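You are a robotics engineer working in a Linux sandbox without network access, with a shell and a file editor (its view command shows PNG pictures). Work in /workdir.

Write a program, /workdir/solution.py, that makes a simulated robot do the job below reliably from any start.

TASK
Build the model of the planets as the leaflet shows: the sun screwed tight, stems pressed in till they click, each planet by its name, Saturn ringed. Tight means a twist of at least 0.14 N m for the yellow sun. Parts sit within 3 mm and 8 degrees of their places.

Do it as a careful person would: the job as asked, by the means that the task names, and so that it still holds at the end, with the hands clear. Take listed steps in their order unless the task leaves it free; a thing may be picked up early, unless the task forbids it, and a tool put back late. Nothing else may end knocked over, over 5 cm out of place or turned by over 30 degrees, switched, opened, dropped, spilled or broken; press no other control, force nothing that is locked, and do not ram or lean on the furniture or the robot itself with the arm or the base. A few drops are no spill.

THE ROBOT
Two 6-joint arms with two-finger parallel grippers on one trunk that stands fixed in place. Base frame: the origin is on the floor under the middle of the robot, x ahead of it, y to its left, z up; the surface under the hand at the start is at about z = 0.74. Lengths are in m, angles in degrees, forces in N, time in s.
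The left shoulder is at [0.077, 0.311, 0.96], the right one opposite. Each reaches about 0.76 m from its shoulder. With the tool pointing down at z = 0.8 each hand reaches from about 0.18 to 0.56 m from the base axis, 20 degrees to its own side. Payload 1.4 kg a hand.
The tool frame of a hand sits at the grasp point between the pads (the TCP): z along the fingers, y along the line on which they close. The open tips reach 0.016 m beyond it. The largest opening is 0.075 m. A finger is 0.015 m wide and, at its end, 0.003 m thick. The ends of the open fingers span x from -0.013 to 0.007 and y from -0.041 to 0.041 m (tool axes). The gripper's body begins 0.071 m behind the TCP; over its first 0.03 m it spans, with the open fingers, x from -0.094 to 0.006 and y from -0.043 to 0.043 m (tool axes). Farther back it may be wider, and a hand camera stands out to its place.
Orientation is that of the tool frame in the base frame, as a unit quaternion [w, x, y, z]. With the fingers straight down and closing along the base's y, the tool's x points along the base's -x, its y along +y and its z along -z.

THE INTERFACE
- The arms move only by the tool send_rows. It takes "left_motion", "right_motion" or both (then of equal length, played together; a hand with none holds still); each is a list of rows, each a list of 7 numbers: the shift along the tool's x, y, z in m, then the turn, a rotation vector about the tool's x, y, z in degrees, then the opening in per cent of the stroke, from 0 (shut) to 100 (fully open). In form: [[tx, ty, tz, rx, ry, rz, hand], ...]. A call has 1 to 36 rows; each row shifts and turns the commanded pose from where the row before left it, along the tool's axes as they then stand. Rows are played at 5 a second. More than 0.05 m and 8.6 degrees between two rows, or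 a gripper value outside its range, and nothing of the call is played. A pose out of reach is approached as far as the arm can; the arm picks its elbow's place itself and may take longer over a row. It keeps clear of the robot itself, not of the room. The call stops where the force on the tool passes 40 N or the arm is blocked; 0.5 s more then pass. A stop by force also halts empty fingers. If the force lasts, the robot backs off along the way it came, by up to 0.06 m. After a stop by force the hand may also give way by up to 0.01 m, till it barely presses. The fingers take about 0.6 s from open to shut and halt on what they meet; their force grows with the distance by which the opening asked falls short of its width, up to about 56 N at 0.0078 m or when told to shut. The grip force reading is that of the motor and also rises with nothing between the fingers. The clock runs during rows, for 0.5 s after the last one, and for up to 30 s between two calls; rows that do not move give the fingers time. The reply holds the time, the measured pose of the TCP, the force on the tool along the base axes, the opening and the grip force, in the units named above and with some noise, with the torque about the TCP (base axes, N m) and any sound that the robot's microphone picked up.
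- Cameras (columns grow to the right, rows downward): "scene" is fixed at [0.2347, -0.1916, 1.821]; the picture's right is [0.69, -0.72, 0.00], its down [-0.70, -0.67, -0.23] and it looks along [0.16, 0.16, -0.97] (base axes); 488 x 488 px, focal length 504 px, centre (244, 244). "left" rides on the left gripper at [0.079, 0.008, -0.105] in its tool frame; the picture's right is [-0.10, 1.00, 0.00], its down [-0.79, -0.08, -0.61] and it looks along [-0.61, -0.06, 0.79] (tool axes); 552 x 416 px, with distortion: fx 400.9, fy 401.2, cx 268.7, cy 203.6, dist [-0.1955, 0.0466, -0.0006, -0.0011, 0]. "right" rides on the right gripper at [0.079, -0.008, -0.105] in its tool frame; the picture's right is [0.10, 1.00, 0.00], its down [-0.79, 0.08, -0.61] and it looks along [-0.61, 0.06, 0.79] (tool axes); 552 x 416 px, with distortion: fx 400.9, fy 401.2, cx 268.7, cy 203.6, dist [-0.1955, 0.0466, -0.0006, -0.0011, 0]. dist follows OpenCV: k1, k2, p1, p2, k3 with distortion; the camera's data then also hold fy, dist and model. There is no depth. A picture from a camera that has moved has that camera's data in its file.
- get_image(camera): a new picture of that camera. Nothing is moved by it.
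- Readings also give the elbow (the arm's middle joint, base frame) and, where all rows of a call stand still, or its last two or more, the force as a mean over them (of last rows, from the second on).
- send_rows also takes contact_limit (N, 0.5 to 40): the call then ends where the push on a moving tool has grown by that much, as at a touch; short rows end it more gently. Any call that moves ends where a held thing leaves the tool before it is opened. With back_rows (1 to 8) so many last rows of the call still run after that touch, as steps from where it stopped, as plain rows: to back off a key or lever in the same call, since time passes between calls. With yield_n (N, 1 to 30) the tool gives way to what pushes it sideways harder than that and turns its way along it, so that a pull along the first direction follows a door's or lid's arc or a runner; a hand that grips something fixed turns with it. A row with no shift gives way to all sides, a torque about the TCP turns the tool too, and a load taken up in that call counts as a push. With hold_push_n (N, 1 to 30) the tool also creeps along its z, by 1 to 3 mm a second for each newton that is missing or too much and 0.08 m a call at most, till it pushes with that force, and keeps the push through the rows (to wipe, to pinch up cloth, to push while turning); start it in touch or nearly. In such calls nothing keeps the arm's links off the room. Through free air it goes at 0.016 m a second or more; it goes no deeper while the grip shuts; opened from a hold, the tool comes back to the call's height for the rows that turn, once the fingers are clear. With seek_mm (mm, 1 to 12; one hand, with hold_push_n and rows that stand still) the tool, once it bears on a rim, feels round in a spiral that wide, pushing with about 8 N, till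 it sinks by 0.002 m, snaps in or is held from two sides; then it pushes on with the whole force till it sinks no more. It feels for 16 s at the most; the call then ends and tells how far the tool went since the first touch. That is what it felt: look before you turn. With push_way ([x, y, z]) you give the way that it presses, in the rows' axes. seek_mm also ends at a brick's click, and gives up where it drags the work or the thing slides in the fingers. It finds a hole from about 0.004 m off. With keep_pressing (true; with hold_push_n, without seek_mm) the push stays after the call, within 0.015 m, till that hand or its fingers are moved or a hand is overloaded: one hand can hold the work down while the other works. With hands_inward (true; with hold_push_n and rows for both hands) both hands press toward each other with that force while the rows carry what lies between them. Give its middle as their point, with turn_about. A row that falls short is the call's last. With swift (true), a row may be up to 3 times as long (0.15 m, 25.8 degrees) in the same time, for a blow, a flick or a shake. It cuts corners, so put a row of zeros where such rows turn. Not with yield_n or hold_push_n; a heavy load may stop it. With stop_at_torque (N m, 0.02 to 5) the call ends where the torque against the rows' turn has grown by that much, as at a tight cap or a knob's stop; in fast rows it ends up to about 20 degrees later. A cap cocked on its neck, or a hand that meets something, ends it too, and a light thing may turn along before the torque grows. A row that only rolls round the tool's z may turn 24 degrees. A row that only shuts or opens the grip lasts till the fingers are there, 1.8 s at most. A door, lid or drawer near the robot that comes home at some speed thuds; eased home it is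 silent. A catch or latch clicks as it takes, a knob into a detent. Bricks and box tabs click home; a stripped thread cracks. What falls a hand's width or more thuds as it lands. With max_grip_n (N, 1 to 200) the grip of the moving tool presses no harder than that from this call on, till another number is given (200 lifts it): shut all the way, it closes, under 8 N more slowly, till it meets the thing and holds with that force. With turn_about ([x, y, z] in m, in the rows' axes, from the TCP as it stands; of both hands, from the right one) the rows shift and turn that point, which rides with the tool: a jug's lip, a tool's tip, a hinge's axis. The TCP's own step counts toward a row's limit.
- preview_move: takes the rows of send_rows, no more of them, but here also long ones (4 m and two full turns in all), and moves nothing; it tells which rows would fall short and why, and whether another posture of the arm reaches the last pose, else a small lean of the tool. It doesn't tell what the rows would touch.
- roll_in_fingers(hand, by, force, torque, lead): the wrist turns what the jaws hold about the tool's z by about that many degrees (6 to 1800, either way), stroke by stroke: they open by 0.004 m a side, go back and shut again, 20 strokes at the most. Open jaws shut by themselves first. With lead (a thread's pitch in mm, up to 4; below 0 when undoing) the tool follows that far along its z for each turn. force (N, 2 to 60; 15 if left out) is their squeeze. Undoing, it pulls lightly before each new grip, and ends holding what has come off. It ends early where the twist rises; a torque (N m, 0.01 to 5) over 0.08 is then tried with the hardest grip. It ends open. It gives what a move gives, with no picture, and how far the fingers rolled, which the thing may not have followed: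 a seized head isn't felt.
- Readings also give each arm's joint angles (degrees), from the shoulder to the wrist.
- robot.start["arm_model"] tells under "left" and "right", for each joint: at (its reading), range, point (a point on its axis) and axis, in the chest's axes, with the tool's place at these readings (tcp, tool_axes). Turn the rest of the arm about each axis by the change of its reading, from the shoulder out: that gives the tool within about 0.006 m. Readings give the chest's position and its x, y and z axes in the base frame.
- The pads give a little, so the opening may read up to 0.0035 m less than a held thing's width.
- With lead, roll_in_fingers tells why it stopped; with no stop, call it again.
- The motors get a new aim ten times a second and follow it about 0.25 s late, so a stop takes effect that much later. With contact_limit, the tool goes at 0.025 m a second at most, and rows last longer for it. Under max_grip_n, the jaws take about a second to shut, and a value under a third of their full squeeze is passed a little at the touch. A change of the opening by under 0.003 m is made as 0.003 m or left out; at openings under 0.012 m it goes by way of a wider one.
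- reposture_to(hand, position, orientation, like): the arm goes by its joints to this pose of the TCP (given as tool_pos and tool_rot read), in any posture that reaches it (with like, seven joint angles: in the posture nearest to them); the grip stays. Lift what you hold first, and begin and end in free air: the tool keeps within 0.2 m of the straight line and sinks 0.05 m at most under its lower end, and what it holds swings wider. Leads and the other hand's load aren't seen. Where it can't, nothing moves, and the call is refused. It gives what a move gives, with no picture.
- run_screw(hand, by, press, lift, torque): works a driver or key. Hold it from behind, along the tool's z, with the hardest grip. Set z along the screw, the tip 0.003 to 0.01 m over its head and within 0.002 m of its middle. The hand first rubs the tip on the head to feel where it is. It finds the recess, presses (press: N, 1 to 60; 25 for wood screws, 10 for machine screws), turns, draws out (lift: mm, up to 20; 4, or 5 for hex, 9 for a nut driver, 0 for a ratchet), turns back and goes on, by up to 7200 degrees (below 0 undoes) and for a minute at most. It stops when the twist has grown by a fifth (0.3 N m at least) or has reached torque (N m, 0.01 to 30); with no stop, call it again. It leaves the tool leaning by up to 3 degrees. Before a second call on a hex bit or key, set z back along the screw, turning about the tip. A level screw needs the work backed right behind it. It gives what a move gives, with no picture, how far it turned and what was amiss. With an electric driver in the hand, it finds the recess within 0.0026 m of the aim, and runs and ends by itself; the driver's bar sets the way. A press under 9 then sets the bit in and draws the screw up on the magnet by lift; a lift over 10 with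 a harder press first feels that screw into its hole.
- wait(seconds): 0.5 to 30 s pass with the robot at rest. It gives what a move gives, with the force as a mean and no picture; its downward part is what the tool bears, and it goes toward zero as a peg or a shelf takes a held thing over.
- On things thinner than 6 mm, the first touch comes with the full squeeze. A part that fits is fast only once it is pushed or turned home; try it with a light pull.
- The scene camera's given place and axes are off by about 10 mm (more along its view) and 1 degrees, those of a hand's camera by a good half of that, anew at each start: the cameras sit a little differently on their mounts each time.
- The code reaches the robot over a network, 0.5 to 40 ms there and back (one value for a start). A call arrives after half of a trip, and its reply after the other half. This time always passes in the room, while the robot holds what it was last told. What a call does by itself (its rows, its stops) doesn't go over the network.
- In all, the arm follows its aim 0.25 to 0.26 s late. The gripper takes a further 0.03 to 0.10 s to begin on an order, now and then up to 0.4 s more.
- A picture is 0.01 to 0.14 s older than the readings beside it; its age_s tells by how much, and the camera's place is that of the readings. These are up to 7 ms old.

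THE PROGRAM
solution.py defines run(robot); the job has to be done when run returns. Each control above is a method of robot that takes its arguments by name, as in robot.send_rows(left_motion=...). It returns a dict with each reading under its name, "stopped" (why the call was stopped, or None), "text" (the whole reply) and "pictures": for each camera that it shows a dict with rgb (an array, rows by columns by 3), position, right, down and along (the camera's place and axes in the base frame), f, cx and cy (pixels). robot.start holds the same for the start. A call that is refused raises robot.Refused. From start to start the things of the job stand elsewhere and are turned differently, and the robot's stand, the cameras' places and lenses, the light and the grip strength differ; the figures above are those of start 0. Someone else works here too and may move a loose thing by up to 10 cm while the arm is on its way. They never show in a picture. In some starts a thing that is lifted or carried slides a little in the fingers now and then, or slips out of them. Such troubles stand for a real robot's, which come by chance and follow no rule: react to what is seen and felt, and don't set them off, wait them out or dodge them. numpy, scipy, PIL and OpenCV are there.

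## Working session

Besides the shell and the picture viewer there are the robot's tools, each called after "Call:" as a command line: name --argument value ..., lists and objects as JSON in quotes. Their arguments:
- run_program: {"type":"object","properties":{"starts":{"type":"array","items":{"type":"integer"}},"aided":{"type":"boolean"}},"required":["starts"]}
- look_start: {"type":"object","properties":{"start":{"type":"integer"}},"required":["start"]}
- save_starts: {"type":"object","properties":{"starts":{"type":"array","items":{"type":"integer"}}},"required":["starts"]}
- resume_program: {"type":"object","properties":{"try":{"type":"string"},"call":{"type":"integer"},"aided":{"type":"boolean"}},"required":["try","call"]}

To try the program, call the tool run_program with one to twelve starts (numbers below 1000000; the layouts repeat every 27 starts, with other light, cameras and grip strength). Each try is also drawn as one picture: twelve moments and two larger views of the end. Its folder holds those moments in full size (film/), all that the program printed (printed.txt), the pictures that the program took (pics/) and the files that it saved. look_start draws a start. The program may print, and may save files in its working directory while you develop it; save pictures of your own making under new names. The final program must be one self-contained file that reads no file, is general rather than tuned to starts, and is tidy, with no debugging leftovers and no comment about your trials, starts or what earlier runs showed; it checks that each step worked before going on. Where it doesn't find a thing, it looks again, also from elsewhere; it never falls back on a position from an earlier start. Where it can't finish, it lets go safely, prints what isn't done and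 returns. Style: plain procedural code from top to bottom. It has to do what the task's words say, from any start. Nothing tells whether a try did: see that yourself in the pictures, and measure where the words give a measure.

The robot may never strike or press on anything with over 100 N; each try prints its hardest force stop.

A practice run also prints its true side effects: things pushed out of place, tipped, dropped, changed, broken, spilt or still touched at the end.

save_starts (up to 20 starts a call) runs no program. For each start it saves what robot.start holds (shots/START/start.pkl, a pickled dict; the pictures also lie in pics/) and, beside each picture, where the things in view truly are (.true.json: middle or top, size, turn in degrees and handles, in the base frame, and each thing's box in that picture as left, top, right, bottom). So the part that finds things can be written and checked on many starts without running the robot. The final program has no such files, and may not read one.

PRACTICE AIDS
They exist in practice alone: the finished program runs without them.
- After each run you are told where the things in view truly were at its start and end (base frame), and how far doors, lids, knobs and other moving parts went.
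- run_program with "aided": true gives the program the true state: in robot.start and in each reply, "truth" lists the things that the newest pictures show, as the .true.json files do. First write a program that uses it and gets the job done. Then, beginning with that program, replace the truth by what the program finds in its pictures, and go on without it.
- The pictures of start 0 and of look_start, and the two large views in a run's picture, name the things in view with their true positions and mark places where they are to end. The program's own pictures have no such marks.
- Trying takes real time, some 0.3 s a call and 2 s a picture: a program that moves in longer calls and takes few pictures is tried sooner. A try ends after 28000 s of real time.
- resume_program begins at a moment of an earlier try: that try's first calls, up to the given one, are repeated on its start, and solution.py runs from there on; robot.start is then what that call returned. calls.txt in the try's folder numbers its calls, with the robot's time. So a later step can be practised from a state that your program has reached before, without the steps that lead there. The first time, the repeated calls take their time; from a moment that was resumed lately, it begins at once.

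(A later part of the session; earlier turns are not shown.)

```bash
cd /workdir/dev; cat m5_grip.py
```

```text
# ------------------------------------------------------------ choosing a pose

PAD_MIDDLE = -0.003
STEEPEST = 54
HULL = np.vstack([BODY, CAMERA])


def room_maps(*without):
    """The relief, widened by three margins."""
    heights = relief(without)
    return [cv2.dilate(heights, disc(margin)) for margin in (0.002, 0.008, 0.016)]


def height_over(heights, points):
    return (points[:, 2] - heights[cells_of(points)]).min()


def clearances(tool, gaps, maps):
    """How far the hand could sink from this pose, with narrow margins and with wide ones."""
    tips, hull = place(tool, np.vstack([finger for gap in gaps for finger in fingers(gap)])), place(tool, HULL)
    return [min(height_over(maps[wide], tips), height_over(maps[wide + 1], hull) - 0.003) for wide in (0, 1)]


def guarded(hand, tool, force, point):
    """Whether the robot, which keeps its commands clear of its trunk, would cut this push short."""
    hull = place(pushing(hand, read_pose(hand, tool), -force * UP, point), HULL)
    return np.any((hull[:, 0] < 0.16) & (hull[:, 2] < SLAB_TOP))


def near_trunk(tool):
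    """Whether the gripper's body comes so near the trunk that the robot would hold it back."""
    body = place(tool, BODY)
    return np.any((body[:, 0] < 0.155) & (body[:, 2] < 0.91))


def best_pose(hand, tools, gaps, maps, target, liked_tilt=14, force=0):
    """The cost and the pose of the best of these tool poses that is in reach, touches nothing
    and can press on the target with this force."""
    options = []
    for tool in tools:
        if joint_room(hand, tool) < -8 or near_trunk(tool):
            continue
        narrow, wide = clearances(tool, gaps, maps)
        if narrow > 0:
            read = tool @ inverse(true_pose(hand, tool)) @ tool
            lifted, sight = shifted(read, 0.03 * UP), np.linspace(place(tool, [0.079, 0, -0.105]), target, 40)[:-6]
            room = min(joint_room(hand, read), joint_room(hand, lifted))
            roll = wrap(heading_of(tool) - radial(hand, tool[:3, 3]))
            options.append((0.15 * abs(roll) + 0.4 * abs(tilt_of(tool) - liked_tilt)
                            + 0.5 * max(25 - room, 0) + 0.06 * stretch(hand, lifted) ** 2
                            + 12 * (wide < 0) + 12 * (height_over(maps[1], sight) < 0)
                            + 40 * (force and target[0] < 0.36 and guarded(hand, tool, force, target)), tool))
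    for cost, tool in sorted(options, key=lambda option: option[0]):
        if reachable(hand, tool, 4) and reachable(hand, shifted(tool, 0.03 * UP), 2):
            return cost, tool
    return np.inf, None


def close_views(hand, point, headings):
    """Views of a point along each of these headings that is in reach, from as near as there is room."""
    maps = room_maps()
    for heading in headings:
        for distance in (0.16, 0.2, 0.25):
            tools = [viewpoint(point, heading, tilt, distance) for tilt in range(0, 41, 10)]
            tools = [tool for tool in tools if clearances(tool, [STROKE], maps)[1] > 0.008]
            tool = best_pose(hand, tools, [STROKE], maps, point, liked_tilt=0)[1]
            if tool is not None:
                travel(hand, tool)
                yield look(hand)
                break


def all_round(hand, point, tilt, held):
    return [tool_pose(point, radial(hand, point) + roll, tilt, held) for roll in range(-110, 111, 10)]


def grip_of(part, tilt):
    """The height on the part at which the fingers take it, and that point in the tool frame."""
    if part.kind in STEM_BODY:
        return STEM_BODY[part.kind] - 0.009, np.array([PAD_MIDDLE, 0, 0.009])
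    sink = 0.009 if part.kind == 'ring' else min(-part.shape.bottom - 0.0015, 0.013)
    beyond_middle = (sink - 0.008 * np.sin(np.radians(abs(tilt)))) / np.cos(np.radians(tilt))
    return 0.0, np.array([PAD_MIDDLE, 0, 0.016 - np.clip(beyond_middle, 0.003, 0.010)])


def gaps_for(part):
    """The fingers' gap when they hold this part, and when they pass it."""
    return 2 * part.shape.radius, min(2 * part.shape.radius + 0.014, STROKE)


def seating_force(part):
    return 26 if part.kind in STEM_BODY else 10


def plan_transfer(part, seat, target):
    """The hand and the pose with which to take a standing part so that it can be set on `seat`.
    If the part leans, the fingers are to straighten it; at worst their tips may come down on a rim."""
    if part.state == 'loose':
        too_low = -height_over(ground(), place(part.frame, part.shape.skin))
        part.frame = shifted(part.frame, np.clip(too_low, 0, 0.005) * UP)
    hands = sorted(HANDS, key=lambda hand: norm((part.frame[:3, 3] - shoulder(hand))[:2]))
    for give, hand in product((0, 0.005), hands):
        take_maps, set_maps = [heights - give for heights in room_maps(part)], room_maps(part, target)
        plans = []
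        for tilt in range(0, 46, 5):
            height, held = grip_of(part, tilt)
            here, there = place(part.frame, height * UP), seat + height * UP
            tools = [tool for tool in all_round(hand, here, tilt, held)
                     if abs(part.frame[:3, 2] @ level(heading_of(tool))) < 0.12]
            cost, tool = best_pose(hand, tools, gaps_for(part), take_maps, here)
            if tool is not None:
                cost += best_pose(hand, all_round(hand, there, tilt, held), gaps_for(part), set_maps, seat,
                                  force=seating_force(part))[0]
                plans.append((cost, tool))
        cost, tool = min(plans, key=lambda plan: plan[0], default=(np.inf, None))
        if cost < np.inf:
            return hand, tool
    raise Failed(f'no hand can bring the {part.kind} part to its place')


# --------------------------------------------------------- taking and holding

def carry(hand):
    """Move the held part's pose along with the tool."""
    part, tool = S.held[hand], tool_now(hand)
    way = tool @ inverse(part.carrier)
    turn = np.kron(np.eye(2), way[:3, :3])
    part.frame, part.doubt, part.carrier = way @ part.frame, turn @ part.doubt @ turn.T, tool
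    return part


def play_in_fingers(hand, turn, shift):
    """The covariance of a slip: turns about the tool's axes through the pads, and shifts along them."""
    tool = tool_now(hand)
    axes = np.kron(np.eye(2), tool[:3, :3])
    axes[3:, :3] = np.cross(tool[:3, :3].T, S.held[hand].frame[:3, 3] - place(tool, [PAD_MIDDLE, 0, 0.009])).T
    return axes @ spread_of(turn, shift) @ axes.T


def check_hold(hand):
    part = carry(hand)
    if gap_now(hand) < 2 * part.shape.radius - 0.009:
        raise Failed(f'the {part.kind} part slipped out of the fingers')
    return part


def watch(hand):
    """A new view, from which the held part's pose in the fingers is brought up to date."""
    view, part = look(hand), check_hold(hand)
    slip = play_in_fingers(hand, (0.01, 0.1, 0.01), (0.001, 0.0003, 0.001)) + spread_of(0, (0, 0, 0.004))
    fit, slid = [refit(view, part, part.doubt + play) for play in (play_in_fingers(hand, 0.001, 0.0001), slip)]
    if fit is None or slid is not None and slid.quality > fit.quality + 0.12:
        fit = slid
    if fit is not None:
        part.frame, part.doubt = fit.frame, fit.doubt
    return view


def relax(hand):
    """Take back the push that the command has built up."""
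    follow(hand, [reading(hand)], 0.01, rest=1)


def locate(view, part):
    """Bring the pose of a part or a hole up to date from this view, by way of what it stands on."""
    if part.kind == 'rack hole':
        return see_racks(view, part)
    seen = part.state == 'placed' and see_board(view)
    if seen:
        pin(part, part.spot)
    return track(view, part) or seen


def come_to(hand, part, tool, opening, height):
    """Bring the open fingers down from this height to `tool`, which is kept in its place on the part
    as views on the way show it. Returns the pose that they came to."""
    planned, offset, seen = middle_of(part), tool[:3, 3] - middle_of(part), gleams(part)
    S.opening[hand] = opening
    travel(hand, raised(hand, tool, tool[2, 3] + height))
    leeway = 0.014 + 0.0008 * stretch(hand, reading(hand))
    while height:
        before = middle_of(part)
        seen += locate(look(hand), part)
        if not (seen or height > 0.03 and part.in_sight < 0.4) or norm(middle_of(part) - planned) > leeway:
            raise Failed(f'the {part.kind} part is not where it was')
        unsteady = norm((middle_of(part) - before)[:2]) > 0.003
        height = 0.4 * height * (height > (0.01 if unsteady else 0.03))
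        tool = pose(tool[:3, :3], middle_of(part) + offset)
        if not move(hand, shifted(tool, height * UP), 0.008):
            raise Failed(f'the hand was stopped on its way to the {part.kind} part')
        settle(hand, shifted(tool, height * UP), 0.002 if height else 0.0015)
    return tool


def take(hand, part, tool, gaps, force):
    """Come down on the part and shut the fingers on it. As their motion shakes the arm,
    it is put right once more when they are nearly there."""
    tool = come_to(hand, part, shifted(tool, -0.0015 * UP), gaps[1], 0.05)
    grip(hand, gaps[0] + 0.005)
    settle(hand, tool, 0.0008)
    if tool_now(hand)[2, 3] > tool[2, 3] + 0.006:
        raise Failed(f'the fingers did not get down to the {part.kind} part')
    grip(hand, 0, force)
    send(hand, [np.zeros(6)] * 2)
    if abs(gap_now(hand) + 0.001 - gaps[0]) > 0.004:
        raise Failed(f'the {part.kind} part was missed')
    part.state, part.carrier, part.tilt, S.held[hand] = 'held', tool_now(hand), tilt_of(tool), part
    across = part.carrier[:3, 1]
    if part.kind in STEM_BODY and gaps[0] < 0.013:
        part.frame = turned(part.frame, (across @ part.frame[:3, 2]) * np.cross(across, part.frame[:3, 2]), middle_of(part))
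    part.frame = shifted(part.frame, across * (across @ (part.carrier[:3, 3] - middle_of(part))))
    part.doubt = part.doubt + play_in_fingers(hand, 0.01, (0.0003, 0.0005, 0.0003))
    rise(hand, 0.04)


def let_go(hand):
    """Open the fingers just clear of the part."""
    part = carry(hand)
    part.state, part.seen_from, S.held[hand] = 'loose', None, None
    part.doubt = part.doubt + spread_of(0.02, 0.001)
    grip(hand, gap_now(hand) + 0.015)
    return part


def rise(hand, height):
    """Go straight up, as far as the reach allows."""
    tool = tool_now(hand)
    while height > 0.01 and not reachable(hand, shifted(tool, height * UP), 0.5):
        height -= 0.005
    return move(hand, shifted(tool, height * UP), 0.008)


# -------------------------------------------------------------------- fitting

# Places round a seat at which a part is tried: millimetres, and degrees from the camera's line of sight.
TRIES = [(0, 0), (0, 0), (1.5, 0), (1.5, 180), (1.5, 90), (1.5, 270), (3, 0), (3, 180),
         (2.7, 45), (2.7, 135), (2.7, 225), (2.7, 315), (4.5, 0), (4.5, 180)]


def tool_over(hand, point, heading=None):
    """The tool pose that holds its part at this point, as upright as the camera's room allows."""
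    part, tool = carry(hand), tool_now(hand)
    tool = axis_pose(point, UP) @ inverse(axis_pose(part.frame[:3, 3], part.frame[:3, 2])) @ tool
    tool = turned(tool, np.radians(max(tilt_of(tool) - STEEPEST, 0)) * tool[:3, 1], point)
    if heading is not None:
        tool = turned(tool, np.radians(heading - heading_of(tool)) * UP, point)
    return tool


def bring(hand, target, seat_height):
    """Carry the held part high over its seat on `target`, see that this is still there, and come nearer."""
    for _ in range(3):
        part, seat = check_hold(hand), target.frame[:3, 3] + seat_height * UP
        tools = [tool_over(hand, seat, radial(hand, seat) + roll) for roll in range(-110, 111, 10)]
        tool = best_pose(hand, tools, gaps_for(part), room_maps(target), seat + part.shape.bottom * UP,
                         force=seating_force(part))[1]
        if tool is None:
            break
        height = max(TRAVEL_HEIGHT, relief().max() + tool[2, 3] - seat[2] - part.shape.bottom + 0.03)
        if target.state == 'placed':
            lookout = viewpoint(target.frame[:3, 3], heading_of(tool), 0, 0.3)
            travel(hand, raised(hand, lookout, height), height)
            if not see_board(watch(hand)):
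                find_board(hand)
            pin(target, target.spot)
        if norm(target.frame[:3, 3] + seat_height * UP - seat) < 0.008:
            return travel(hand, shifted(tool, 0.045 * UP), height)
    raise Failed(f'the {S.held[hand].kind} part cannot be brought to its place')


def foot_of(part):
    return place(part.frame, part.shape.bottom * UP)


def miss_of(hand, target, height):
    """The way from the held part's foot to the point at this height over the target."""
    return target.frame[:3, 3] + height * UP - foot_of(carry(hand))


def at_ease(hand):
    """The command under which the tool stays where it is and presses on nothing."""
    return shifted(S.ease, reading(hand)[:3, 3])


def sight(hand, target):
    """Measure the held part and its target in a new view; False if it doesn't show the target."""
    return locate(watch(hand), target)


def hover(hand, target, rim):
    """Bring the held part down, upright, till its foot is close over the rim of its seat."""
    seen = 0
    for height in (0.025, 0.011):
        seen += sight(hand, target)
        if not seen and height < 0.02:
            raise Failed(f'the place for the {S.held[hand].kind} part is not in sight')
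        tool = tool_over(hand, target.frame[:3, 3] + (rim + height - S.held[hand].shape.bottom) * UP)
        follow(hand, [read_pose(hand, tool) @ inverse(reading(hand)) @ S.command[hand]], 0.005, rest=1)


def steer(hand, target, rim, offset=0):
    """Lower the foot to the rim in short steps, each of which centres it better, and note
    by how much the command leads the tool in free air."""
    leads, close = [], 0
    for step in range(24):
        if step % 3 == 0:
            sight(hand, target)
        miss = miss_of(hand, target, rim) + offset
        close += miss[2] > -0.0025
        if not close or not leads:
            leads.append(S.command[hand][:3, 3] - reading(hand)[:3, 3])
        if miss[2] > -0.0003 or close > 5:
            break
        wide = norm(miss[:2]) > 0.0007 - 0.3 * miss[2]
        nudge(hand, np.r_[np.clip(0.6 * miss[:2], -0.003, 0.003), 0 if wide else -0.002])
    S.ease = pose(S.command[hand][:3, :3], np.mean(leads, 0))


def push(hand, base, force, sway=0.0):
    """From the command `base`, press the held part down with this force, and with
    a sideways force `sway` that goes once round."""
    foot = base[:3, 3] + foot_of(carry(hand)) - tool_now(hand)[:3, 3]
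    steps = np.arange(15 if sway else 1)
    sideways = np.interp(steps, [0, 2, 12, 14], [0, sway, sway, 0])[:, None] * level(36 * steps)
    return follow(hand, [pushing(hand, base, side - force * UP, foot) for side in sideways],
                  0.014 if sway else 0.006, rest=1)


def poke(hand, target, rim, depth):
    """Press the foot on the rim, and sway it ever harder till it gives way; then follow it down.
    A long stem would turn in the fingers, and the tray would slide, under the hardest sway."""
    base, start = at_ease(hand), miss_of(hand, target, rim)
    gentle = S.held[hand].kind == 'long' or target.kind == 'rack hole'
    for sway in (0, 1, 1.8) if gentle else (0, 1.2, 2.1, 3):
        push(hand, base, 5 if sway else 4, sway)
        miss = miss_of(hand, target, rim)
        if miss[2] > min(depth, 0.004) or norm((miss - start)[:2]) > 0.004:
            break
    for force, sway in ((4, 0), (6, 0), (6, 1)):
        if 0.003 < miss_of(hand, target, rim)[2] < depth + 0.001:
            push(hand, at_ease(hand), force, sway)


def has_sunk(hand, target, rim, depth, offset):
    """Whether a new view shows the foot this deep in its seat. It may have drawn the light tray along."""
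    if target.kind == 'rack hole':
        way = miss_of(hand, target, rim) * [1, 1, 0]
        target.doubt[3:, 3:] += np.outer(way, way)
    sight(hand, target)
    miss = miss_of(hand, target, rim)
    return miss[2] > depth and norm((miss + offset / 2)[:2]) < max(0.6 * depth, 0.002) + norm(offset) / 2


def insert(hand, target, rim, depth):
    """Bring the held part's foot to this depth under the rim of its seat, trying round the seat if need be."""
    S.heard = ''
    for distance, angle in TRIES:
        if S.held[hand].kind in STEM_BODY and lean_of(carry(hand).frame) > 9:
            bring(hand, target, 0)
        hover(hand, target, rim)
        offset = 0.001 * distance * level(heading_of(tool_now(hand)) + angle)
        steer(hand, target, rim, offset)
        base = at_ease(hand)
        if norm((miss_of(hand, target, rim) + offset)[:2]) < 0.002:
            poke(hand, target, rim, depth)
            if has_sunk(hand, target, rim, depth, offset):
                return
        follow(hand, [at_ease(hand), shifted(base, 0.011 * UP)], 0.005, rest=1)
    raise Failed(f'the {S.held[hand].kind} part did not go into its place')


def ease_off(hand):
    follow(hand, [at_ease(hand)], 0.006, rest=1)


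def seat_part(hand, target, rim, depth, pushes):
    """Press the held part on into its seat, with one of these pushes after the other, till it is this deep."""
    for force, sway in pushes:
        push(hand, at_ease(hand), force, sway)
        sight(hand, target)
        if miss_of(hand, target, rim)[2] > depth:
            break
    deep = miss_of(hand, target, rim)[2] > depth - 0.001
    ease_off(hand)
    if not deep:
        raise Failed(f'the {S.held[hand].kind} part did not go all the way into its place')


def press_home(hand):
    """Press the held part down, harder and harder, till it clicks; False if it doesn't."""
    for force in (4, 5):
        push(hand, at_ease(hand), force)
    base, foot = at_ease(hand), foot_of(carry(hand))
    for force in range(8, 33, 3):
        if clicked() or not push(hand, base, force) or norm((foot_of(carry(hand)) - foot)[:2]) > 0.006:
            break
    follow(hand, [base], 0.006, rest=1)
    return clicked()


def clicked():
    return 'snap' in S.heard or 'click' in S.heard
```

```bash
cd /workdir/dev; cat m7_build.py m8_begin.py
```

```text
# ------------------------------------------------------------------- building

def next_part(kind):
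    """A part of this kind that is yet to be built in."""
    parts = [part for state in ('racked', 'loose') for part in S.parts if (part.kind, part.state) == (kind, state)]
    S.wanted = parts[0] if parts else search(kind)
    return S.wanted


def fetch(kind, target, seat_height):
    """Take a part of this kind and carry it to a place over its seat on `target`; returns the hand."""
    part = next_part(kind)
    if kind in STEM_BODY and part.state == 'loose':
        stand_up(part)
        part = next_part(kind)
    hand, tool = plan_transfer(part, target.frame[:3, 3] + seat_height * UP, target)
    use(hand)
    take(hand, part, tool, gaps_for(part), 20 if kind == 'ring' else 200)
    watch(hand)
    bring(hand, target, seat_height)
    return hand


def shows(view, part):
    """Whether this view shows the part in its place on the board."""
    doubt = 0.0015 if see_board(view) else 0.0035
    probe = new_part(part.kind, part.frame, 0.03, doubt, 'placed')
    return track(view, probe) and norm((probe.frame - part.frame)[:3, 3]) < 2 * doubt and lean_of(probe.frame) < 7


def confirm(hand, name, views=()):
    """Check in these views, or else in new ones, that this part is in its place; forget it if it isn't."""
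    part = S.placed[name]
    close = close_views(hand, middle_of(part), radial(hand, middle_of(part)) + np.array([0, 50, -50, 95, -95]))
    wide = views_of(hand, (middle_of(part) + S.board[:3, 3]) / 2, [(0, 10, 0.28), (60, 10, 0.28), (-60, 10, 0.28)])
    if not any(shows(view, part) for view in chain(views, close, wide)):
        forget(S.placed.pop(name))
        raise Failed(f'{name} is not in its place')


def leave(hand, name, spot):
    """Let go of the held part at this spot of the board, lift the hand and check that the part stays."""
    S.placed[name] = pin(let_go(hand), spot)
    rise(hand, 0.035)
    confirm(hand, name, [look(hand)])


def set_stem(name, kind):
    target = pin(new_part('hole', np.eye(4)), hole(name))
    hand = fetch(kind, target, 0)
    insert(hand, target, 0, 0.0065)
    if not press_home(hand):
        raise Failed(f'the stem for {name} did not click')
    leave(hand, name + ' stem', hole(name))


def set_planet(name):
    stem = S.placed[name + ' stem']
    seat = STEM_BODY[stem.kind] - SHAPES[name].bottom
    hand = fetch(name, stem, seat)
    insert(hand, stem, stem.shape.top, 0.0055)
    seat_part(hand, stem, stem.shape.top, 0.0065, [(8, 0), (8, 2), (12, 0), (16, 0)])
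    leave(hand, name, stem.spot + seat * UP)


def set_ring():
    saturn = S.placed['Saturn']
    hand = fetch('ring', saturn, 0.002)
    hover(hand, saturn, 0.008)
    steer(hand, saturn, 0.006)
    seat_part(hand, saturn, 0, -0.0015, [(2.5, 0), (3, 1.5), (4, 2)])
    leave(hand, 'ring', saturn.spot + 0.002 * UP)


def set_sun():
    post = S.placed['post']
    hand = fetch('sun', post, SUN_LOOSE)
    insert(hand, post, post.shape.top, 0.003)
    seat_part(hand, post, post.shape.top, 0.0035, [(5, 0), (5, 2)])
    leave(hand, 'loose sun', POST + SUN_LOOSE * UP)


# ----------------------------------------------------------- screwing the sun

def round_sun(hand, sun, roll):
    """The pose of the upright hand round the sun."""
    centre = sun.frame[:3, 3]
    return tool_pose(centre, radial(hand, centre) + roll, 0, (PAD_MIDDLE, 0, 0.004))


def roll_limit(hand, sun, way):
    """How far this hand can roll round the sun, anticlockwise (1) or clockwise (-1)."""
    for roll in range(45, 106, 15):
        tool = round_sun(hand, sun, way * roll)
        if not reachable(hand, tool, 7) or near_trunk(tool):
            return way * (roll - 15)
    return way * roll


def roll_round(hand, sun, first, last, rest=0):
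    """Roll the hand about the sun's axis; returns the torque against a clockwise turn."""
    reads = [read_pose(hand, round_sun(hand, sun, roll)) for roll in np.linspace(first, last, 2 + int(abs(last - first) / 6.5))]
    if not follow_on(hand, reads, rest) or np.degrees(norm(rotvec(inverse(reads[-1]) @ reading(hand)))) > 20:
        raise Failed('the hand was stopped at the sun')
    return S.reply[hand + '_ft_torque'][2]


def measure_sun(hand, sun):
    """Bring the sun's height on its post up to date from a new view."""
    view = look(hand)
    probe = new_part('sun', sun.frame, 0.01, 0.003, 'placed')
    before = sun.frame[:3, 3]
    if see_board(view) and track(view, probe):
        height = place(inverse(S.board), probe.frame[:3, 3])[2]
        pin(sun, POST + np.clip(height, SUN_TIGHT, SUN_LOOSE) * UP)
    if norm(sun.frame[:3, 3] - before) > 0.015:
        raise Failed('the sun is not where it was')


def take_sun(hand, sun, first, last, force):
    """Roll the open hand back from `first` to `last` and shut it on the sun, pressing a little."""
    roll_round(hand, sun, first, last, 1)
    measure_sun(hand, sun)
    settle(hand, round_sun(hand, sun, last), 0.0012)
    grip(hand, 0, force)
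    if abs(gap_now(hand) - 2 * sun.shape.radius) > 0.005:
        raise Failed('the sun was missed')
    nudge(hand, -0.002 * UP)


def release_sun(hand):
    relax(hand)
    grip(hand, 0.072)


def turn_sun(hand, sun, first, last, step, limit):
    """Turn the held sun step by step till the torque passes the limit. Returns the last roll and the torques."""
    roll, torques = first, []
    while abs(last - roll) > 0.5 and max(torques, default=0) < limit:
        start, roll = roll, roll + np.clip(last - roll, -step, step)
        torques.append(roll_round(hand, sun, start, roll, 2 * (step < 5)))
    release_sun(hand)
    return roll, torques


def screw_sun():
    """Run the sun down in a grip that slips at its seat, then tighten it to twice the torque asked."""
    fresh = 'loose sun' not in S.placed
    if fresh:
        set_sun()
    sun = S.placed['loose sun']
    hand = max(HANDS, key=lambda hand: min(joint_room(hand, round_sun(hand, sun, roll)) for roll in (-60, 0, 60)))
    first, last = roll_limit(hand, sun, 1), roll_limit(hand, sun, -1)
    use(hand)
    if not fresh:
        confirm(hand, 'loose sun')
    come_to(hand, sun, round_sun(hand, sun, first), 0.072, 0.05)
    pin(sun, sun.spot)
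    roll, running = first, [0.07] * 3
    for _ in range(4800 // (first - last)):
        take_sun(hand, sun, roll, first, 8)
        free = np.median(running)
        roll, torques = turn_sun(hand, sun, first, last, 30, free + 0.12)
        running += torques
        if torques[-1] < free + 0.12:
            continue
        start = max(roll, last + 55)
        take_sun(hand, sun, roll, start, 25)
        if sun.spot[2] > SUN_TIGHT + 0.003:
            roll = turn_sun(hand, sun, start, first, first - last, np.inf)[0]
            continue
        roll, torques = turn_sun(hand, sun, start, start - 45, 1.2, free + 0.28)
        if torques[-1] >= free + 0.28:
            rise(hand, 0.05)
            S.placed['sun'] = pin(S.placed.pop('loose sun'), POST + SUN_TIGHT * UP)
            return
    raise Failed('the sun did not come tight')


# -------------------------------------------------------------------- the job

PATIENCE = 6000


def begin(robot):
    S.robot, S.reply, S.heard = robot, robot.start, ''
    S.command = {hand: reading(hand) for hand in HANDS}
    S.opening = {hand: STROKE for hand in HANDS}
    S.held = {hand: None for hand in HANDS}
    S.errors = {hand: np.zeros(len(ERROR_SPREAD)) for hand in HANDS}
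    S.mount, S.cast = {}, {}
    for hand in HANDS:
        picture = robot.start['pictures'][hand]
        u, _, v = np.linalg.svd(np.array([picture['right'], picture['down'], picture['along']]).T)
        S.mount[hand] = inverse(reading(hand)) @ pose(u @ v, picture['position'])
    S.views, S.sightings, S.fingertips, S.epoch = [], [], {}, 0
    S.board, S.board_seen_from, S.tray = flat_pose(0.46, 0.07, 0), None, None
    S.placed = {'post': pin(new_part('post', np.eye(4)), POST)}
    S.parts, S.last_seen, S.wanted, S.setbacks, S.hand = [], {}, None, 0, 'left'


def survey_with(hand):
    """Views of the board and of this hand's half of the table. The first time, they calibrate the hand."""
    use(hand)
    S.opening[hand] = STROKE
    if hand in S.fingertips:
        S.views.append(find_board(hand))
    else:
        calibrate(hand)
    views = list(survey(hand))
    S.views += views
    if hand not in S.fingertips:
        S.fingertips[hand] = views[0], fingertip_pixels([view for view in S.views if view.hand == hand])
        fit_errors()
    return views


def take_stock():
    """Find the board and the parts that are not built in, and map the table."""
    for part in [part for part in S.parts if part.state != 'placed']:
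        forget(part)
    S.bare, S.low, S.seen = np.zeros((3, *GRID.shape[:2]), bool)
    right, left = survey_with('right'), survey_with('left')
    S.parts = [pin(S.placed['post'], POST)] + [part for part in S.parts if part.kind != 'post']
    close, kinds = find_tray(left), ['sun', 'ring', *ROWS, *HOLES]
    for kind in kinds:
        for _ in range(still_needed(kind)):
            if kind in HOLES:
                adopt(right, kind)
            elif kind in ROWS or not adopt(close, kind):
                adopt(close + left, kind)
    for view in S.views + close:
        chart(view)
    S.views.clear()
    for kind in kinds:
        with suppress(Failed):
            for _ in range(still_needed(kind)):
                search(kind)


def set_aside(hand):
    """Put what the hand holds where it can be taken again: a stem in its rack, else on the table."""
    part = S.held[hand]
    if part.kind in STEM_BODY and lean_of(part.frame) < 20 and part.tilt > SLANTS[-1] / 2:
        try:
            tool = tool_now(hand)
            return put_in_rack(hand, empty_rack_hole(hand, part.kind, tilt_of(tool), (tool - part.frame)[2, 3]))
        except Failed:
            rise(hand, 0.04)
    put_down(hand, [0, 90, -90])


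def free_hands():
    """Lift the hands clear, and empty them."""
    for hand in HANDS:
        relax(hand)
        if S.held[hand] is not None and gap_now(hand) < 0.003:
            let_go(hand)
        if S.held[hand] is None:
            grip(hand, max(S.opening[hand], gap_now(hand) + 0.012))
        rise(hand, 0.04 * (tool_now(hand)[2, 3] < 0.88))
        if S.held[hand] is not None:
            set_aside(hand)


def out_of_time():
    return S.reply['t'] > PATIENCE


def persist(step, *arguments):
    """Do a step. After a setback look anew, in turn for its part and at everything, and try again."""
    for attempt in range(8):
        try:
            if attempt:
                free_hands()
                if S.wanted is not None and S.wanted.state == 'loose':
                    forget(S.wanted)
                if attempt % 2 == 0 and step is not take_stock:
                    take_stock()
                    bring_board_near()
            step(*arguments)
            return True
        except (Failed, S.robot.Refused, ValueError) as setback:
            S.setbacks += 1
            print('Setback:', setback)
            if attempt and out_of_time():
                break
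    return False


def steps():
    """The leaflet's steps in their order: what each one places, on what, and how."""
    yield 'sun', 'post', screw_sun
    for kind, names in ROWS.items():
        for name in names:
            yield name + ' stem', 'post', set_stem, name, kind
    for name in ROWS['long']:
        yield name, name + ' stem', set_planet, name
    yield 'ring', 'Saturn', set_ring
    for name in ROWS['short']:
        yield name, name + ' stem', set_planet, name


def inspect():
    """Look the model over once more; parts that are not in their places are forgotten."""
    hand = 'right'
    use(hand)
    S.opening[hand] = STROKE
    views = list(views_of(hand, S.board[:3, 3], [(0, 15, 0.3), (45, 15, 0.28), (-45, 15, 0.28)]))
    for name in ('ring', *HOLES):
        if name in S.placed:
            confirm(hand, name, views)


def undone():
    return [name for name, *_ in steps() if name not in S.placed]


def leave_table():
    free_hands()
    for hand in HANDS:
        park(hand)


def run(robot):
    begin(robot)
    if persist(take_stock):
        persist(bring_board_near)
        for _ in range(2):
            for name, base, *step in steps():
                if name not in S.placed and base in S.placed and not out_of_time() and not persist(*step):
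                    persist(free_hands)
            persist(inspect)
            if not undone():
                break
    if not persist(leave_table):
        print('The hands could not be cleared.')
    print('Not done: ' + ', '.join(undone()) if undone() else 'The model is built.')
```

```bash
cd /workdir/dev; cat m6_lying.py m6_drag.py
```

```text
# --------------------------------------------------------------- a lying stem

SLANTS = (-36, -32)
SLANT_GRIP = 0.021


def tip_hold(tilt):
    """The point of the tool that holds the axis of a lying stem, with the fingertips just off the floor."""
    return np.array([PAD_MIDDLE + 0.00012 * tilt, 0, 0.0108 + 0.00007 * abs(tilt)])


def slant_pick(hand, point, heading, maps):
    """The pose that takes a lying stem at this point of its axis, leaning toward its foot; or None."""
    tools = [tool_pose(point, heading, tilt, tip_hold(tilt)) for tilt in SLANTS]
    return next((tool for tool in tools if best_pose(hand, [tool], (0.012, 0.026), maps, point)[0] < np.inf), None)


def clear_spots(hand, near, maps):
    """Other places on the bare table; first those where a stem that lies across the arm's way
    can be taken from both ends with room to spare."""
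    free = ndimage.distance_transform_edt(maps[0] < TABLE + 0.002) * CELL
    spots = [shoulder(hand) * [1, 1, 0] + reach * level(angle) + (TABLE + 0.006) * UP
             for reach in np.arange(0.22, 0.43, 0.02) for angle in range(-70, 71, 5)]
    spots = [spot for spot in spots if free[cells_of(spot)] > 0.04 and norm((spot - near)[:2]) > 0.03]
    spots.sort(key=lambda spot: 0.1 * norm(spot - near) - min(free[cells_of(spot)], 0.08))
    for spare, spot in product((0.02, 0.008, 0), spots):
        if all(slant_pick(hand, spot + spare * level(heading + aside), heading, maps) is not None
               for heading, aside in product(radial(hand, spot) + np.array([-90, 90]), (-35, 35))):
            yield spot
    yield from spots


def put_down(hand, rolls):
    """Set what the hand holds gently on a clear place of the table, leaning as it was taken."""
    part, now, maps = carry(hand), tool_now(hand), room_maps()
    middle = middle_of(part)
    leaning = turned(now, np.radians(tilt_of(now) - part.tilt) * now[:3, 1], middle)
    lowest = place(leaning, np.vstack([place(inverse(now) @ part.frame, part.shape.skin), FINGER]))[:, 2].min()
    for spot, roll in ((spot, roll) for spot in clear_spots(hand, middle, maps) for roll in rolls):
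        tool = turned(leaning, np.radians(radial(hand, spot) + roll - heading_of(leaning)) * UP, middle)
        tool = shifted(tool, np.r_[(spot - middle)[:2], TABLE + 0.0005 - lowest])
        if reachable(hand, tool, 4) and clearances(tool, gaps_for(part), maps)[0] > -0.002:
            travel(hand, shifted(tool, 0.015 * UP))
            move(hand, tool, 0.004)
            settle(hand, tool, 0.0015)
            let_go(hand)
            return rise(hand, 0.03)
    raise Failed('there is no clear place on the table')


def lying_grips(hand, stem):
    """The poses and widths with which to take a stem where it lies, the best first: across its body,
    across a pin, with the fingertips over a rim, or end to end. Beside a rim the hand keeps
    to one side, and at worst the slanted back of a finger may brush it."""
    middle, maps, plans = middle_of(stem), room_maps(stem), []
    half, length = STEM_BODY[stem.kind] / 2, stem.shape.top - stem.shape.bottom
    ways = [(300 * abs(shift), 0, 0.012, shift, 0) for shift in (0, -0.006, 0.006, -0.012, 0.012)]
    ways += [(10, 0, 0.0055, half + 0.011, 0), (16, 0, 0.0055, -half - 0.016, 0)]
    ways += [(14, 0, 0.012, 0, 0.006)] * int(floor_at(middle) == TRAY_FLOOR)
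    ways += [(30, 90, length, shift, 0) for shift in (0, 0.003) if length < STROKE - 0.01]
    for penalty, turn, width, shift, lift in ways:
        options = []
        for extra, aside, brush in ((0, 0, 0), (4, 0.003, 0), (4, -0.003, 0), (12, 0.003, 0.008), (12, -0.003, 0.008)):
            tools = [tool_pose(middle + shift * level(heading) + aside * level(heading + 90) + lift * UP,
                               heading, tilt, tip_hold(tilt))
                     for heading in bearing(stem.frame[:3, 2]) + turn + np.array([0, 180])
                     for tilt in range(-10, 31, 10) if abs(tilt * shift) < 0.13]
            cost, tool = best_pose(hand, tools, [width + 0.01 - brush, width - brush], maps, middle, liked_tilt=0)
            options.append((cost + penalty + extra, tool, width))
        plans.append(min(options, key=lambda option: option[0]))
    return [plan[1:] for plan in sorted(plans, key=lambda plan: plan[0]) if plan[0] < np.inf]


def lay_out(hand, stem):
    """Move a lying stem to a clear place, across the arm's way."""
    grips = lying_grips(hand, stem)
    if not grips:
        raise Failed('the loose stem cannot be taken where it lies')
    tool, width = grips[S.setbacks % min(len(grips), 3)]
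    take(hand, stem, tool, (width, width + 0.01), 20)
    across = np.copysign(90, wrap(heading_of(tool) - radial(hand, tool[:3, 3])))
    put_down(hand, [0] if width > 0.012 else [across, -across])
    forget(stem)
    return search(stem.kind)


def likelihood(views, stem):
    """Fit a lying stem to these views, and tell how well they show it, above all its pins."""
    for view in views:
        track(view, stem)
    fits = [refit(view, stem, spread_of(0.02, 0.001)) for view in views]
    return sum(fit.quality * fit.pin_quality for fit in fits if fit)


def examine(hand, stem):
    """Measure a lying stem from its sides. True if its pins, of which the foot is the longer, can be told apart."""
    middle, axis = middle_of(stem), stem.frame[:3, 2]
    guesses = [new_part(stem.kind, axis_pose(middle - STEM_BODY[stem.kind] / 2 * way, way), 0.05, 0.003)
               for way in (axis, -axis)]
    S.opening[hand] = STROKE
    views = list(close_views(hand, middle, bearing(axis) + np.array([60, 90, 120, -120, -90, -60])))
    forget(stem)
    corner = new_part('rack hole', rack_hole(stem.kind, 0), 0.01, 0.003)
    for view in views:
        see_racks(view, corner)
    worths = [likelihood(views, guess) for guess in guesses]
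    if max(worths) == 0:
        raise Failed('the loose stem is not where it was')
    vars(stem).update(vars(guesses[np.argmax(worths)]))
    if abs(lean_of(stem.frame) - 90) < 5:
        stem.frame = shifted(stem.frame, (floor_at(middle_of(stem)) + 0.006 - middle_of(stem)[2]) * UP)
    S.parts.append(stem)
    return min(worths) < 0.75 * max(worths)


def take_slanted(hand, stem, tool):
    """Take a stem from the table with the fingertips on it, which tells how the stem lies in the fingers."""
    take(hand, stem, shifted(tool, -0.0005 * UP), gaps_for(stem), 200)
    held, up = inverse(stem.carrier) @ stem.frame, stem.carrier[2, :3]
    lift = (FINGER @ up).min() + stem.shape.radius + 0.0005 - held[:3, 3] @ up
    stem.frame = stem.carrier @ axis_pose(held[:3, 3] + lift * up, unit(np.cross(up, [0, -1, 0])))
    stem.doubt = spread_of(0.01, (0.0015, 0.0015, 0.0005))


def take_lying(hand, stem):
    """Take a lying stem with the fingers leaning far toward its foot."""
    for _ in range(3):
        if examine(hand, stem) and floor_at(middle_of(stem)) == TABLE and lean_of(stem.frame) < 93:
            point = place(stem.frame, SLANT_GRIP * UP)
            tool = slant_pick(hand, point, bearing(stem.frame[:3, 2]), room_maps(stem))
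            if tool is not None:
                return take_slanted(hand, stem, tool)
        stem = lay_out(hand, stem)
    raise Failed('the loose stem could not be taken')


def empty_rack_hole(hand, kind, tilt, height):
    """The empty hole of this kind's rack that has the most room for a hand that leans so at this height."""
    maps, plans = room_maps(), []
    for index in range(len(RACK_HOLES) if S.tray is not None else 0):
        point = rack_hole(kind, index)[:3, 3]
        if all(part.state == 'held' or norm((middle_of(part) - point)[:2]) > 0.015 for part in S.parts):
            tools = all_round(hand, point + height * UP, tilt, tip_hold(SLANTS[0]))
            plans.append((best_pose(hand, tools, (0.012, 0.026), maps, point)[0] + 3 * index, index))
    cost, index = min(plans, default=(np.inf, None))
    if cost == np.inf:
        raise Failed('there is no free hole in the racks')
    return new_part('rack hole', rack_hole(kind, index), 0.01, 0.003)


def straighten(hand):
    """Turn the held stem upright about its foot: one that is let go aslant in a hole jumps out."""
    for _ in range(4):
        frame, command = carry(hand).frame, S.command[hand]
        if lean_of(frame) > 1:
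            pivot = (command + frame - tool_now(hand))[:3, 3]
            follow(hand, [turned(command, np.cross(frame[:3, 2], UP), pivot)], 0.005, rest=1)


def put_in_rack(hand, hole):
    bring(hand, hole, 0)
    hole.doubt, hole.seen_from = spread_of(0.01, (0.005, 0.005, 0.003)), None
    insert(hand, hole, 0, 0.006)
    seat_part(hand, hole, 0, 0.009, [(5, 0), (5, 1.5), (7, 2), (9, 2)])
    straighten(hand)
    stem = let_go(hand)
    rise(hand, 0.035)
    stem.frame, stem.doubt, stem.state = axis_pose(hole.frame[:3, 3], UP), spread_of(0.03, 0.002), 'racked'


def stand_up(stem):
    """Stand a lying stem in its rack, from where it can be taken like the others."""
    hand = 'left'
    use(hand)
    hole = empty_rack_hole(hand, stem.kind, STEEPEST, SLANT_GRIP)
    views = close_views(hand, hole.frame[:3, 3], radial(hand, hole.frame[:3, 3]) + np.array([0, -45, 45]))
    if not any(hole_is_empty(view, hole) for view in views):
        raise Failed('the rack is not where it was')
    take_lying(hand, stem)
    put_in_rack(hand, hole)


# ------------------------------------------------- drawing the board into reach

TRAIL = 0.31


def board_points(posts, yaws, points):
    """Where these points of the board lie for each place of its post and each yaw."""
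    along, across = level(yaws)[..., None, :2], level(yaws + 90)[..., None, :2]
    return posts[..., None, :] + (points[:, :1] - POST[0]) * along + points[:, 1:2] * across


def awkwardness(posts, yaws):
    """How badly the holes and the post lie for the two hands."""
    spots = board_points(posts, yaws, np.array(list(HOLES.values()) + [POST[:2]]))
    left, right = [norm(spots - shoulder(hand)[:2]) for hand in HANDS]
    excess = np.concatenate([left[..., :-1] - 0.51, right[..., :-1] - 0.52, 2 * (right[..., :-1] - 0.59),
                             3 * (left[..., -1:] - 0.53), 3 * (np.minimum(left, right)[..., -1:] - 0.445),
                             2 * (0.285 - spots[..., :-1, 0]), 2 * (0.24 - spots[..., -1:, 0]),
                             0.24 - left, 0.24 - right], -1)
    return 100 * norm(np.maximum(excess, 0))


def trailing_turn(strokes, yaws):
    """By how many degrees the board turns when its post is moved by this much."""
    return -np.degrees((strokes[..., :2] * level(yaws + 90)[..., :2]).sum(-1) / TRAIL)


def plan_drag(price):
    """The first stroke of the best way for the post, behind which the board trails;
    None where no way is worth this price a stroke."""
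    heights = ground()
    for part in S.parts:
        if part.state != 'placed':
            heights[cells_of(place(part.frame, part.shape.skin))] = CLUTTER_TOP
    free = np.float32(ndimage.distance_transform_edt(heights < TABLE + 0.002) * CELL)
    sides = np.linspace(-1, 1, 19)
    edge = BOARD_HALF * np.vstack([np.c_[sides, side + 0 * sides] for side in (-1, 1)]
                                  + [np.c_[side + 0 * sides, sides][2:-2:2] for side in (-1, 1)])
    strokes = np.vstack([length * level(np.arange(0, 360, 22.5)) for length in (0.045, 0.09)])
    posts, yaws = place(S.board, POST)[None, :2], np.array([bearing(S.board[:3, 0])])
    start_room = free[cells_of(board_points(posts, yaws, edge))].min()
    best, plan = awkwardness(posts, yaws)[0] - 1, None
    costs, firsts, visited = np.zeros(1), np.arange(len(strokes))[None], [-1]
    for _ in range(8):
        steps = np.tile(strokes[:, :2] / 3, (len(posts), 1))
        posts, yaws, costs = [np.repeat(column, len(strokes), 0) for column in (posts, yaws, costs + price)]
        for _ in range(3):
            posts, yaws = posts + steps, yaws + trailing_turn(steps, yaws)
            room = free[cells_of(board_points(posts, yaws, edge))].min(1)
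            costs += 60 * np.maximum(min(start_room + 0.005, 0.02) - room, 0) + 20 * (room < min(start_room, 0.006))
        costs += 20 * (posts[:, 0] < 0.235) + 20 * (norm(np.abs(posts) - shoulder('left')[:2]) > 0.6)
        totals, firsts = costs + awkwardness(posts, yaws), firsts.ravel()
        if totals.min() < best:
            best, plan = totals.min(), strokes[firsts[totals.argmin()]]
        order = np.argsort(costs)
        cells, index = np.unique((np.round(np.c_[posts / 0.025, yaws / 7]) @ [1e6, 1e3, 1])[order], return_index=True)
        kept = order[index][~np.isin(cells, visited) & (costs[order[index]] + price < best)]
        kept, visited = kept[np.argsort(totals[kept])[:1200]], np.r_[visited, cells]
        if not len(kept):
            break
        posts, yaws, costs, firsts = posts[kept], yaws[kept], costs[kept], np.repeat(firsts[kept], len(strokes))
    return plan


def trailing(stroke):
    """The motions of the board, one after the other, while its post is moved by this stroke."""
    post, yaw, turn = place(S.board, POST), bearing(S.board[:3, 0]), 0
    count = 1 + int(norm(stroke) / 0.008)
    for step in range(1, count + 1):
        turn += trailing_turn(stroke / count, yaw + turn)
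        yield shifted(turned(np.eye(4), np.radians(turn) * UP, post), stroke * step / count)


def drag_post(stroke):
    """Take the post, or the sun that is screwed to it, and move it by this stroke."""
    post, motions = S.placed['post'], list(trailing(stroke))
    handle, height, ahead, gaps = ((S.placed['sun'], 0, 0.004, (0.054, 0.072)) if 'sun' in S.placed
                                   else (post, 0.019, 0.011, (0.014, 0.04)))
    point, held, maps = place(handle.frame, height * UP), [PAD_MIDDLE, 0, ahead], room_maps(post, handle)
    plans = []
    for hand in HANDS:
        for tilt in range(0, 56, 5):
            tools = [tool for tool in all_round(hand, point, tilt, held)[6:-6]
                     if joint_room(hand, shifted(motions[-1] @ tool, 0.2 * stroke)) > 5
                     and clearances(motions[-1] @ tool, gaps[:1], maps)[0] > 0]
            cost, tool = best_pose(hand, tools, gaps, maps, point)
            plans.append((cost + 8 * (hand != S.hand), hand, tool))
    _, hand, tool = min(plans, key=lambda plan: plan[0])
    if tool is None:
        raise Failed('the board lies out of reach')
    use(hand)
    come_to(hand, handle, tool, gaps[1], 0.04)
    grip(hand, 0)
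    start = tool_now(hand)
    free = follow_on(hand, [read_pose(hand, motion @ start) for motion in [np.eye(4)] + motions])
    for _ in range(2):
        lag = (motions[-1] @ start - tool_now(hand))[:3, 3]
        free = free and nudge(hand, np.clip(lag, -0.02, 0.02), 0.008)
    relax(hand)
    set_board(flattened(tool_now(hand) @ inverse(start) @ S.board), None)
    grip(hand, gaps[1])
    rise(hand, 0.04)
    S.opening[hand] = STROKE
    chart(find_board(hand))


def bring_board_near():
    """Draw the board to where the hands reach its holes well. The sun, if it served as
    the handle, is then to be tightened again."""
    for count in range(15):
        stroke = None if 'loose sun' in S.placed else plan_drag(0.7 + 0.3 * max(count - 7, 0) + 6 * ('sun' in S.placed))
        if stroke is None:
            break
        drag_post(stroke)
    if count and 'sun' in S.placed:
        S.placed['loose sun'] = S.placed.pop('sun')
```

```bash
cd /workdir/dev; cat harness.py xlib.py xlog.py xfull.py; cat x30.py | head -40
```

```text
import pickle as _pk, time as _tm
np.set_printoptions(precision=4, suppress=True, linewidth=200)
_look = look
_N = [0]
def look(hand):
    import sys
    v = _look(hand); _N[0] += 1; v.n = _N[0]
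    f = sys._getframe(1); who = []
    while f and len(who) < 3 and f.f_code.co_name != 'run': who.append(f.f_code.co_name); f = f.f_back
    v.who = '<'.join(who)
    d = {k: x for k, x in vars(v).items() if k not in ('rgb', 'bright', 'blue', 'root', 'grain', 'tints')}
    d['rgb8'] = _RAW[0]; d['board'] = S.board; d['t'] = S.reply['t']; d['truth'] = _RAW[1]; d['call'] = _CALLS[0]
    d['extra'] = {k: getattr(S, k) for k in ('parts', 'held', 'placed', 'tray', 'cast', 'errors', 'mount') if hasattr(S, k)}
    _pk.dump(d, open(f'v{v.n:03d}.pkl', 'wb'))
    return v
class _Abort(Exception): pass
_CAP = [2800, 8]; _RAW = [None, None]; _CALLS = [0]
class _Rob:
    def __init__(s, r): s.r = r; s.start = r.start; s.Refused = r.Refused
    def __getattr__(s, k):
        f = getattr(s.r, k)
        def g(**a):
            if S.reply['t'] > _CAP[0] or S.setbacks > _CAP[1]: raise _Abort()
            o = f(**a); _CALLS[0] += 1
            if k == 'get_image': _RAW[0] = o['pictures'][a['camera']]['rgb']
            _RAW[1] = o.get('truth', _RAW[1])
            return o
        return g
def checkpoint(name):
    d = {k: x for k, x in vars(S).items() if k not in ('robot',)}
    d['views'] = []; d['sightings'] = []; d['fingertips'] = {}; d['reply'] = {k: x for k, x in S.reply.items() if k != 'pictures'}; d['heard'] = ''
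    _pk.dump((d, _CALLS[0], _N[0]), open(f'ck_{name}.pkl', 'wb')); print('checkpoint', name, 'call', _CALLS[0], 't', S.reply['t'], file=_LF)
def restore(robot, path):
    d, c, n = _pk.load(open(path, 'rb')); vars(S).update(d); S.robot = robot; _CALLS[0] = c; _N[0] = n

def _mm(v): return str((np.asarray(v) * 1e3).round(1)).replace('  ', ' ')
_LF = open('log.txt', 'w', buffering=1)
def _log(*a): print(f"[{S.reply['t']:.0f} c{_CALLS[0]}]", *a, file=_LF)
_track = track
def track(view, part):
    import sys
    f0 = part.frame; r = _track(view, part)
    if sys._getframe(1).f_code.co_name not in ('spot', 'racked_stem', 'hole_is_empty', '<listcomp>'):
        d = view.tool[:3, :3].T @ (part.frame[:3, 3] - f0[:3, 3])
        _log(f"v{view.n} {part.kind}/{part.state} {'ok' if r else 'FAIL'} q{part.quality:.2f} s{part.in_sight:.2f} at{_mm(part.frame[:3, 3])} d{_mm(d)} lean{lean_of(part.frame):.1f} intool{_mm(place(inverse(view.tool), part.frame[:3, 3]))}")
    return r
_send = send
def send(hand, rows, **o):
    r = _send(hand, rows, **o)
    if not r or set(o) - {'contact_limit'} or 'ound' in S.reply['text'][-300:]:
        R = S.reply; t = R['text']
        _log(hand[0], {k: v for k, v in o.items() if k != 'push_way'}, 'stop:', R['stopped'], 'F', R[hand + '_ft_force'], 'gap', R[hand + '_finger_gap'], 'tool', _mm(tool_now(hand)[:3, 3]), f"tilt{tilt_of(tool_now(hand)):.1f}", 'cmd-read', _mm(S.command[hand][:3, 3] - reading(hand)[:3, 3]), [k + ':' + str(v) for k, v in R.items() if k not in ('text', 'pictures', 't', 'stopped', 'truth') and not k.startswith(('left', 'right', 'chest'))])
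    return r
_travel = travel
def travel(hand, tool, *a):
    import sys
    _travel(hand, tool, *a)
    if sys._getframe(1).f_code.co_name not in ('views_of', 'park'): _log('travel', hand[0], _mm(tool[:3, 3]), f"head{heading_of(tool):.0f} tilt{tilt_of(tool):.0f} room{joint_room(hand, reading(hand)):.0f}")
def inventory():
    _log('board', _mm(S.board[:3, 3]), round(bearing(S.board[:3, 0]), 1), 'parts', ' '.join(f"{p.kind}{(middle_of(p) * 1e3).round().astype(int)}" for p in S.parts))
_watch = watch
def watch(hand):
    p = carry(hand); f0 = p.frame; Q = []
    global refit
    _r = refit
    def refit(v, q, d):
        f = _r(v, q, d); Q.append(f"{q.quality:.2f}{'' if f else '!'}"); return f
    try: v = _watch(hand)
    finally: refit = _r
    _log(f"v{v.n} {p.kind}/held q{'/'.join(Q)} s{p.in_sight:.2f} d{_mm(v.tool[:3, :3].T @ (p.frame[:3, 3] - f0[:3, 3]))} lean{lean_of(p.frame):.1f} intool{_mm(place(inverse(v.tool), p.frame[:3, 3]))} gap{gap_now(hand)}")
    return v
def st(tag,hand,target,h):
    p=carry(hand); R=S.reply; tip=place(p.frame,p.shape.bottom*UP)
    _log(tag,'off',_mm(tip-target.frame[:3,3]-(h+p.shape.bottom)*UP),f'lean{lean_of(p.frame):.1f}','F',R[hand+'_ft_force'],'T',R[hand+'_ft_torque'],'lead',(posture(hand,S.command[hand])[0]-posture(hand,reading(hand))[0]).round(1),R['stopped'] or '',[l for l in R['text'].split('\n') if not l.startswith(('left','right','chest','t:'))])
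_see_racks=see_racks
def see_racks(v,h):
    f0=h.frame; r=_see_racks(v,h); _log(f"v{v.n} racks",r,_mm(h.frame[:3,3]),'d',_mm(h.frame[:3,3]-f0[:3,3])); return r
_drag_post=drag_post
def drag_post(k):
    p=place(S.board,POST); y=bearing(S.board[:3,0]); m=list(trailing(k))[-1]; _drag_post(k)
    _log('DRAG',_mm(k[:2]),'got',_mm((place(S.board,POST)-p)[:2]),'turn plan',round(bearing(m[:3,0]),1),'got',round(wrap(bearing(S.board[:3,0])-y),1),'awk',round(float(awkwardness(place(S.board,POST)[:2],np.array(bearing(S.board[:3,0])))),1))
_nudge=nudge
def nudge(h,shift,*a,**o):
    r=_nudge(h,shift,*a,**o)
    if S.held[h] is not None and hasattr(S,'tgt'): _log('  nudge',_mm(shift),'off',_mm(-miss_of(h,*S.tgt)),'F',S.reply[h+'_ft_force'])
    return r
_insert=insert
def insert(hand,target,rim,depth):
    S.tgt=target,rim; t0=S.reply['t']; _insert(hand,target,rim,depth); _log('IN',S.held[hand].kind,round(S.reply['t']-t0))
_push=push
def push(h,b,f,sway=0):
    r=_push(h,b,f,sway); st(f'push{f}/{sway}',h,S.tgt[0],S.tgt[1]-S.held[h].shape.bottom); return r
_has_sunk=has_sunk
def has_sunk(h,t,r,d,o):
    x=_has_sunk(h,t,r,d,o); _log('sunk?',x,_mm(-miss_of(h,t,r)),'est',_mm(middle_of(carry(h))),'true',_true(carry(h))); return x
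def _true(p):
    c=[t for t in (_RAW[1] or []) if isinstance(t,dict) and 'centre' in t]
    t=min(c,key=lambda t:norm(np.array(t['centre'])-middle_of(p)),default=None)
    return t and (t['name'],t['centre'],t['tilt'])
_persist=persist
def persist(step,*a):
    def traced(*a):
        try: return step(*a)
        except ValueError:
            import traceback; _log('FAILED valueerror',traceback.format_exc()); raise
    t0=S.reply['t']; r=_persist(step if step is take_stock else traced,*a); n=step.__name__+''.join('_'+x for x in a[:1])
    _log('DONE' if r else 'GAVE UP',n,round(S.reply['t']-t0),'s, wall',round(_tm.time()-_T0)); checkpoint(n); return r
_T0=_tm.time()
_take_stock=take_stock
def take_stock():
    _take_stock(); inventory()
_turn_sun=turn_sun
def turn_sun(hand,sun,*a):
    r=_turn_sun(hand,sun,*a); _log('turn',a[:3],round(r[0]),np.round(r[1],2),'h',round(sun.spot[2]*1e3,1),'yaw',round(bearing(S.board[:3,0]),1)); return r
_seat_part=seat_part
def seat_part(h,t,r,d,p):
    S.tgt=t,r
    try: _seat_part(h,t,r,d,p)
    finally: _log('SEAT',S.held[h].kind,_mm(-miss_of(h,t,r)),_true(carry(h)))
_shows=shows
def shows(v,p):
    r=_shows(v,p); _log('shows',p.kind,v.n,r); return r
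_Failed=Failed
class Failed(_Failed):
    def __init__(s,m):
        import traceback
        super().__init__(m); _log('FAILED',m,'<'.join(f.name for f in traceback.extract_stack()[-2:-7:-1]))
_run0=run
def _run(r):
    try: _run0(r)
    except _Abort: print('ABORT')
def run(robot): _run(_Rob(robot))
def go_on(robot,path,fix=None):
    global begin,persist
    def begin(r):
        restore(r,path); S.fingertips={h:None for h in HANDS}
        if fix: fix()
    p=persist
    def persist(step,*a):
        if step.__name__ not in ('take_stock','bring_board_near'): return p(step,*a)
        return True
    _run(_Rob(robot))
_take=take
def take(hand,part,tool,gaps,force):
    _take(hand,part,tool,gaps,force); _log('TOOK',part.kind,hand,f'tilt{tilt_of(tool):.0f} room{joint_room(hand,tool):.0f}')
def run(robot):
    begin(_Rob(robot)); h='left'
    S.bare, S.low, S.seen = np.zeros((3, *GRID.shape[:2]), bool)
    use(h); calibrate(h); board=S.board.copy()
    _log({k:(v if k!='joints' else [j['range'] for j in v]) for k,v in robot.start['arm_model'][h].items()})
    post=place(board,POST); out=level(radial(h,post)); R=[]
    def probe(tool):
        move(h,tool); settle(h,tool,0.002,2); v=look(h)
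        b=track_board(v,board,np.repeat([0.02,0.008],3),(12,10,8,6,4,3,2))
        if b is None: b=search_board(v)
        p=v.tool[:3,3]; r=S.reply
        _log('v',v.n,_mm(p),'J',r['left_joint angles'],posture(h,v.read)[0].round(1),'off',None if b is None else (_mm(place(b@inverse(board),p)-p),np.degrees(rotvec(b@inverse(board))).round(2)),r['chest position'],r['left_ft_force'],_mm(S.command[h][:3,3]-v.read[:3,3]))
    for z,tilt in ((0.83,20),(0.88,10)):
        pts=[np.r_[(shoulder(h)+r*out)[:2],z] for r in np.arange(0.44,0.62,0.012)]
        tools=[tool_pose(p,bearing(out),tilt) for p in pts]; tools=[t for t in tools if 6<joint_room(h,read_pose(h,t))<50]
        travel(h,tools[0])
        for t in tools+tools[-3::-3]: probe(t)
    park(h)
```

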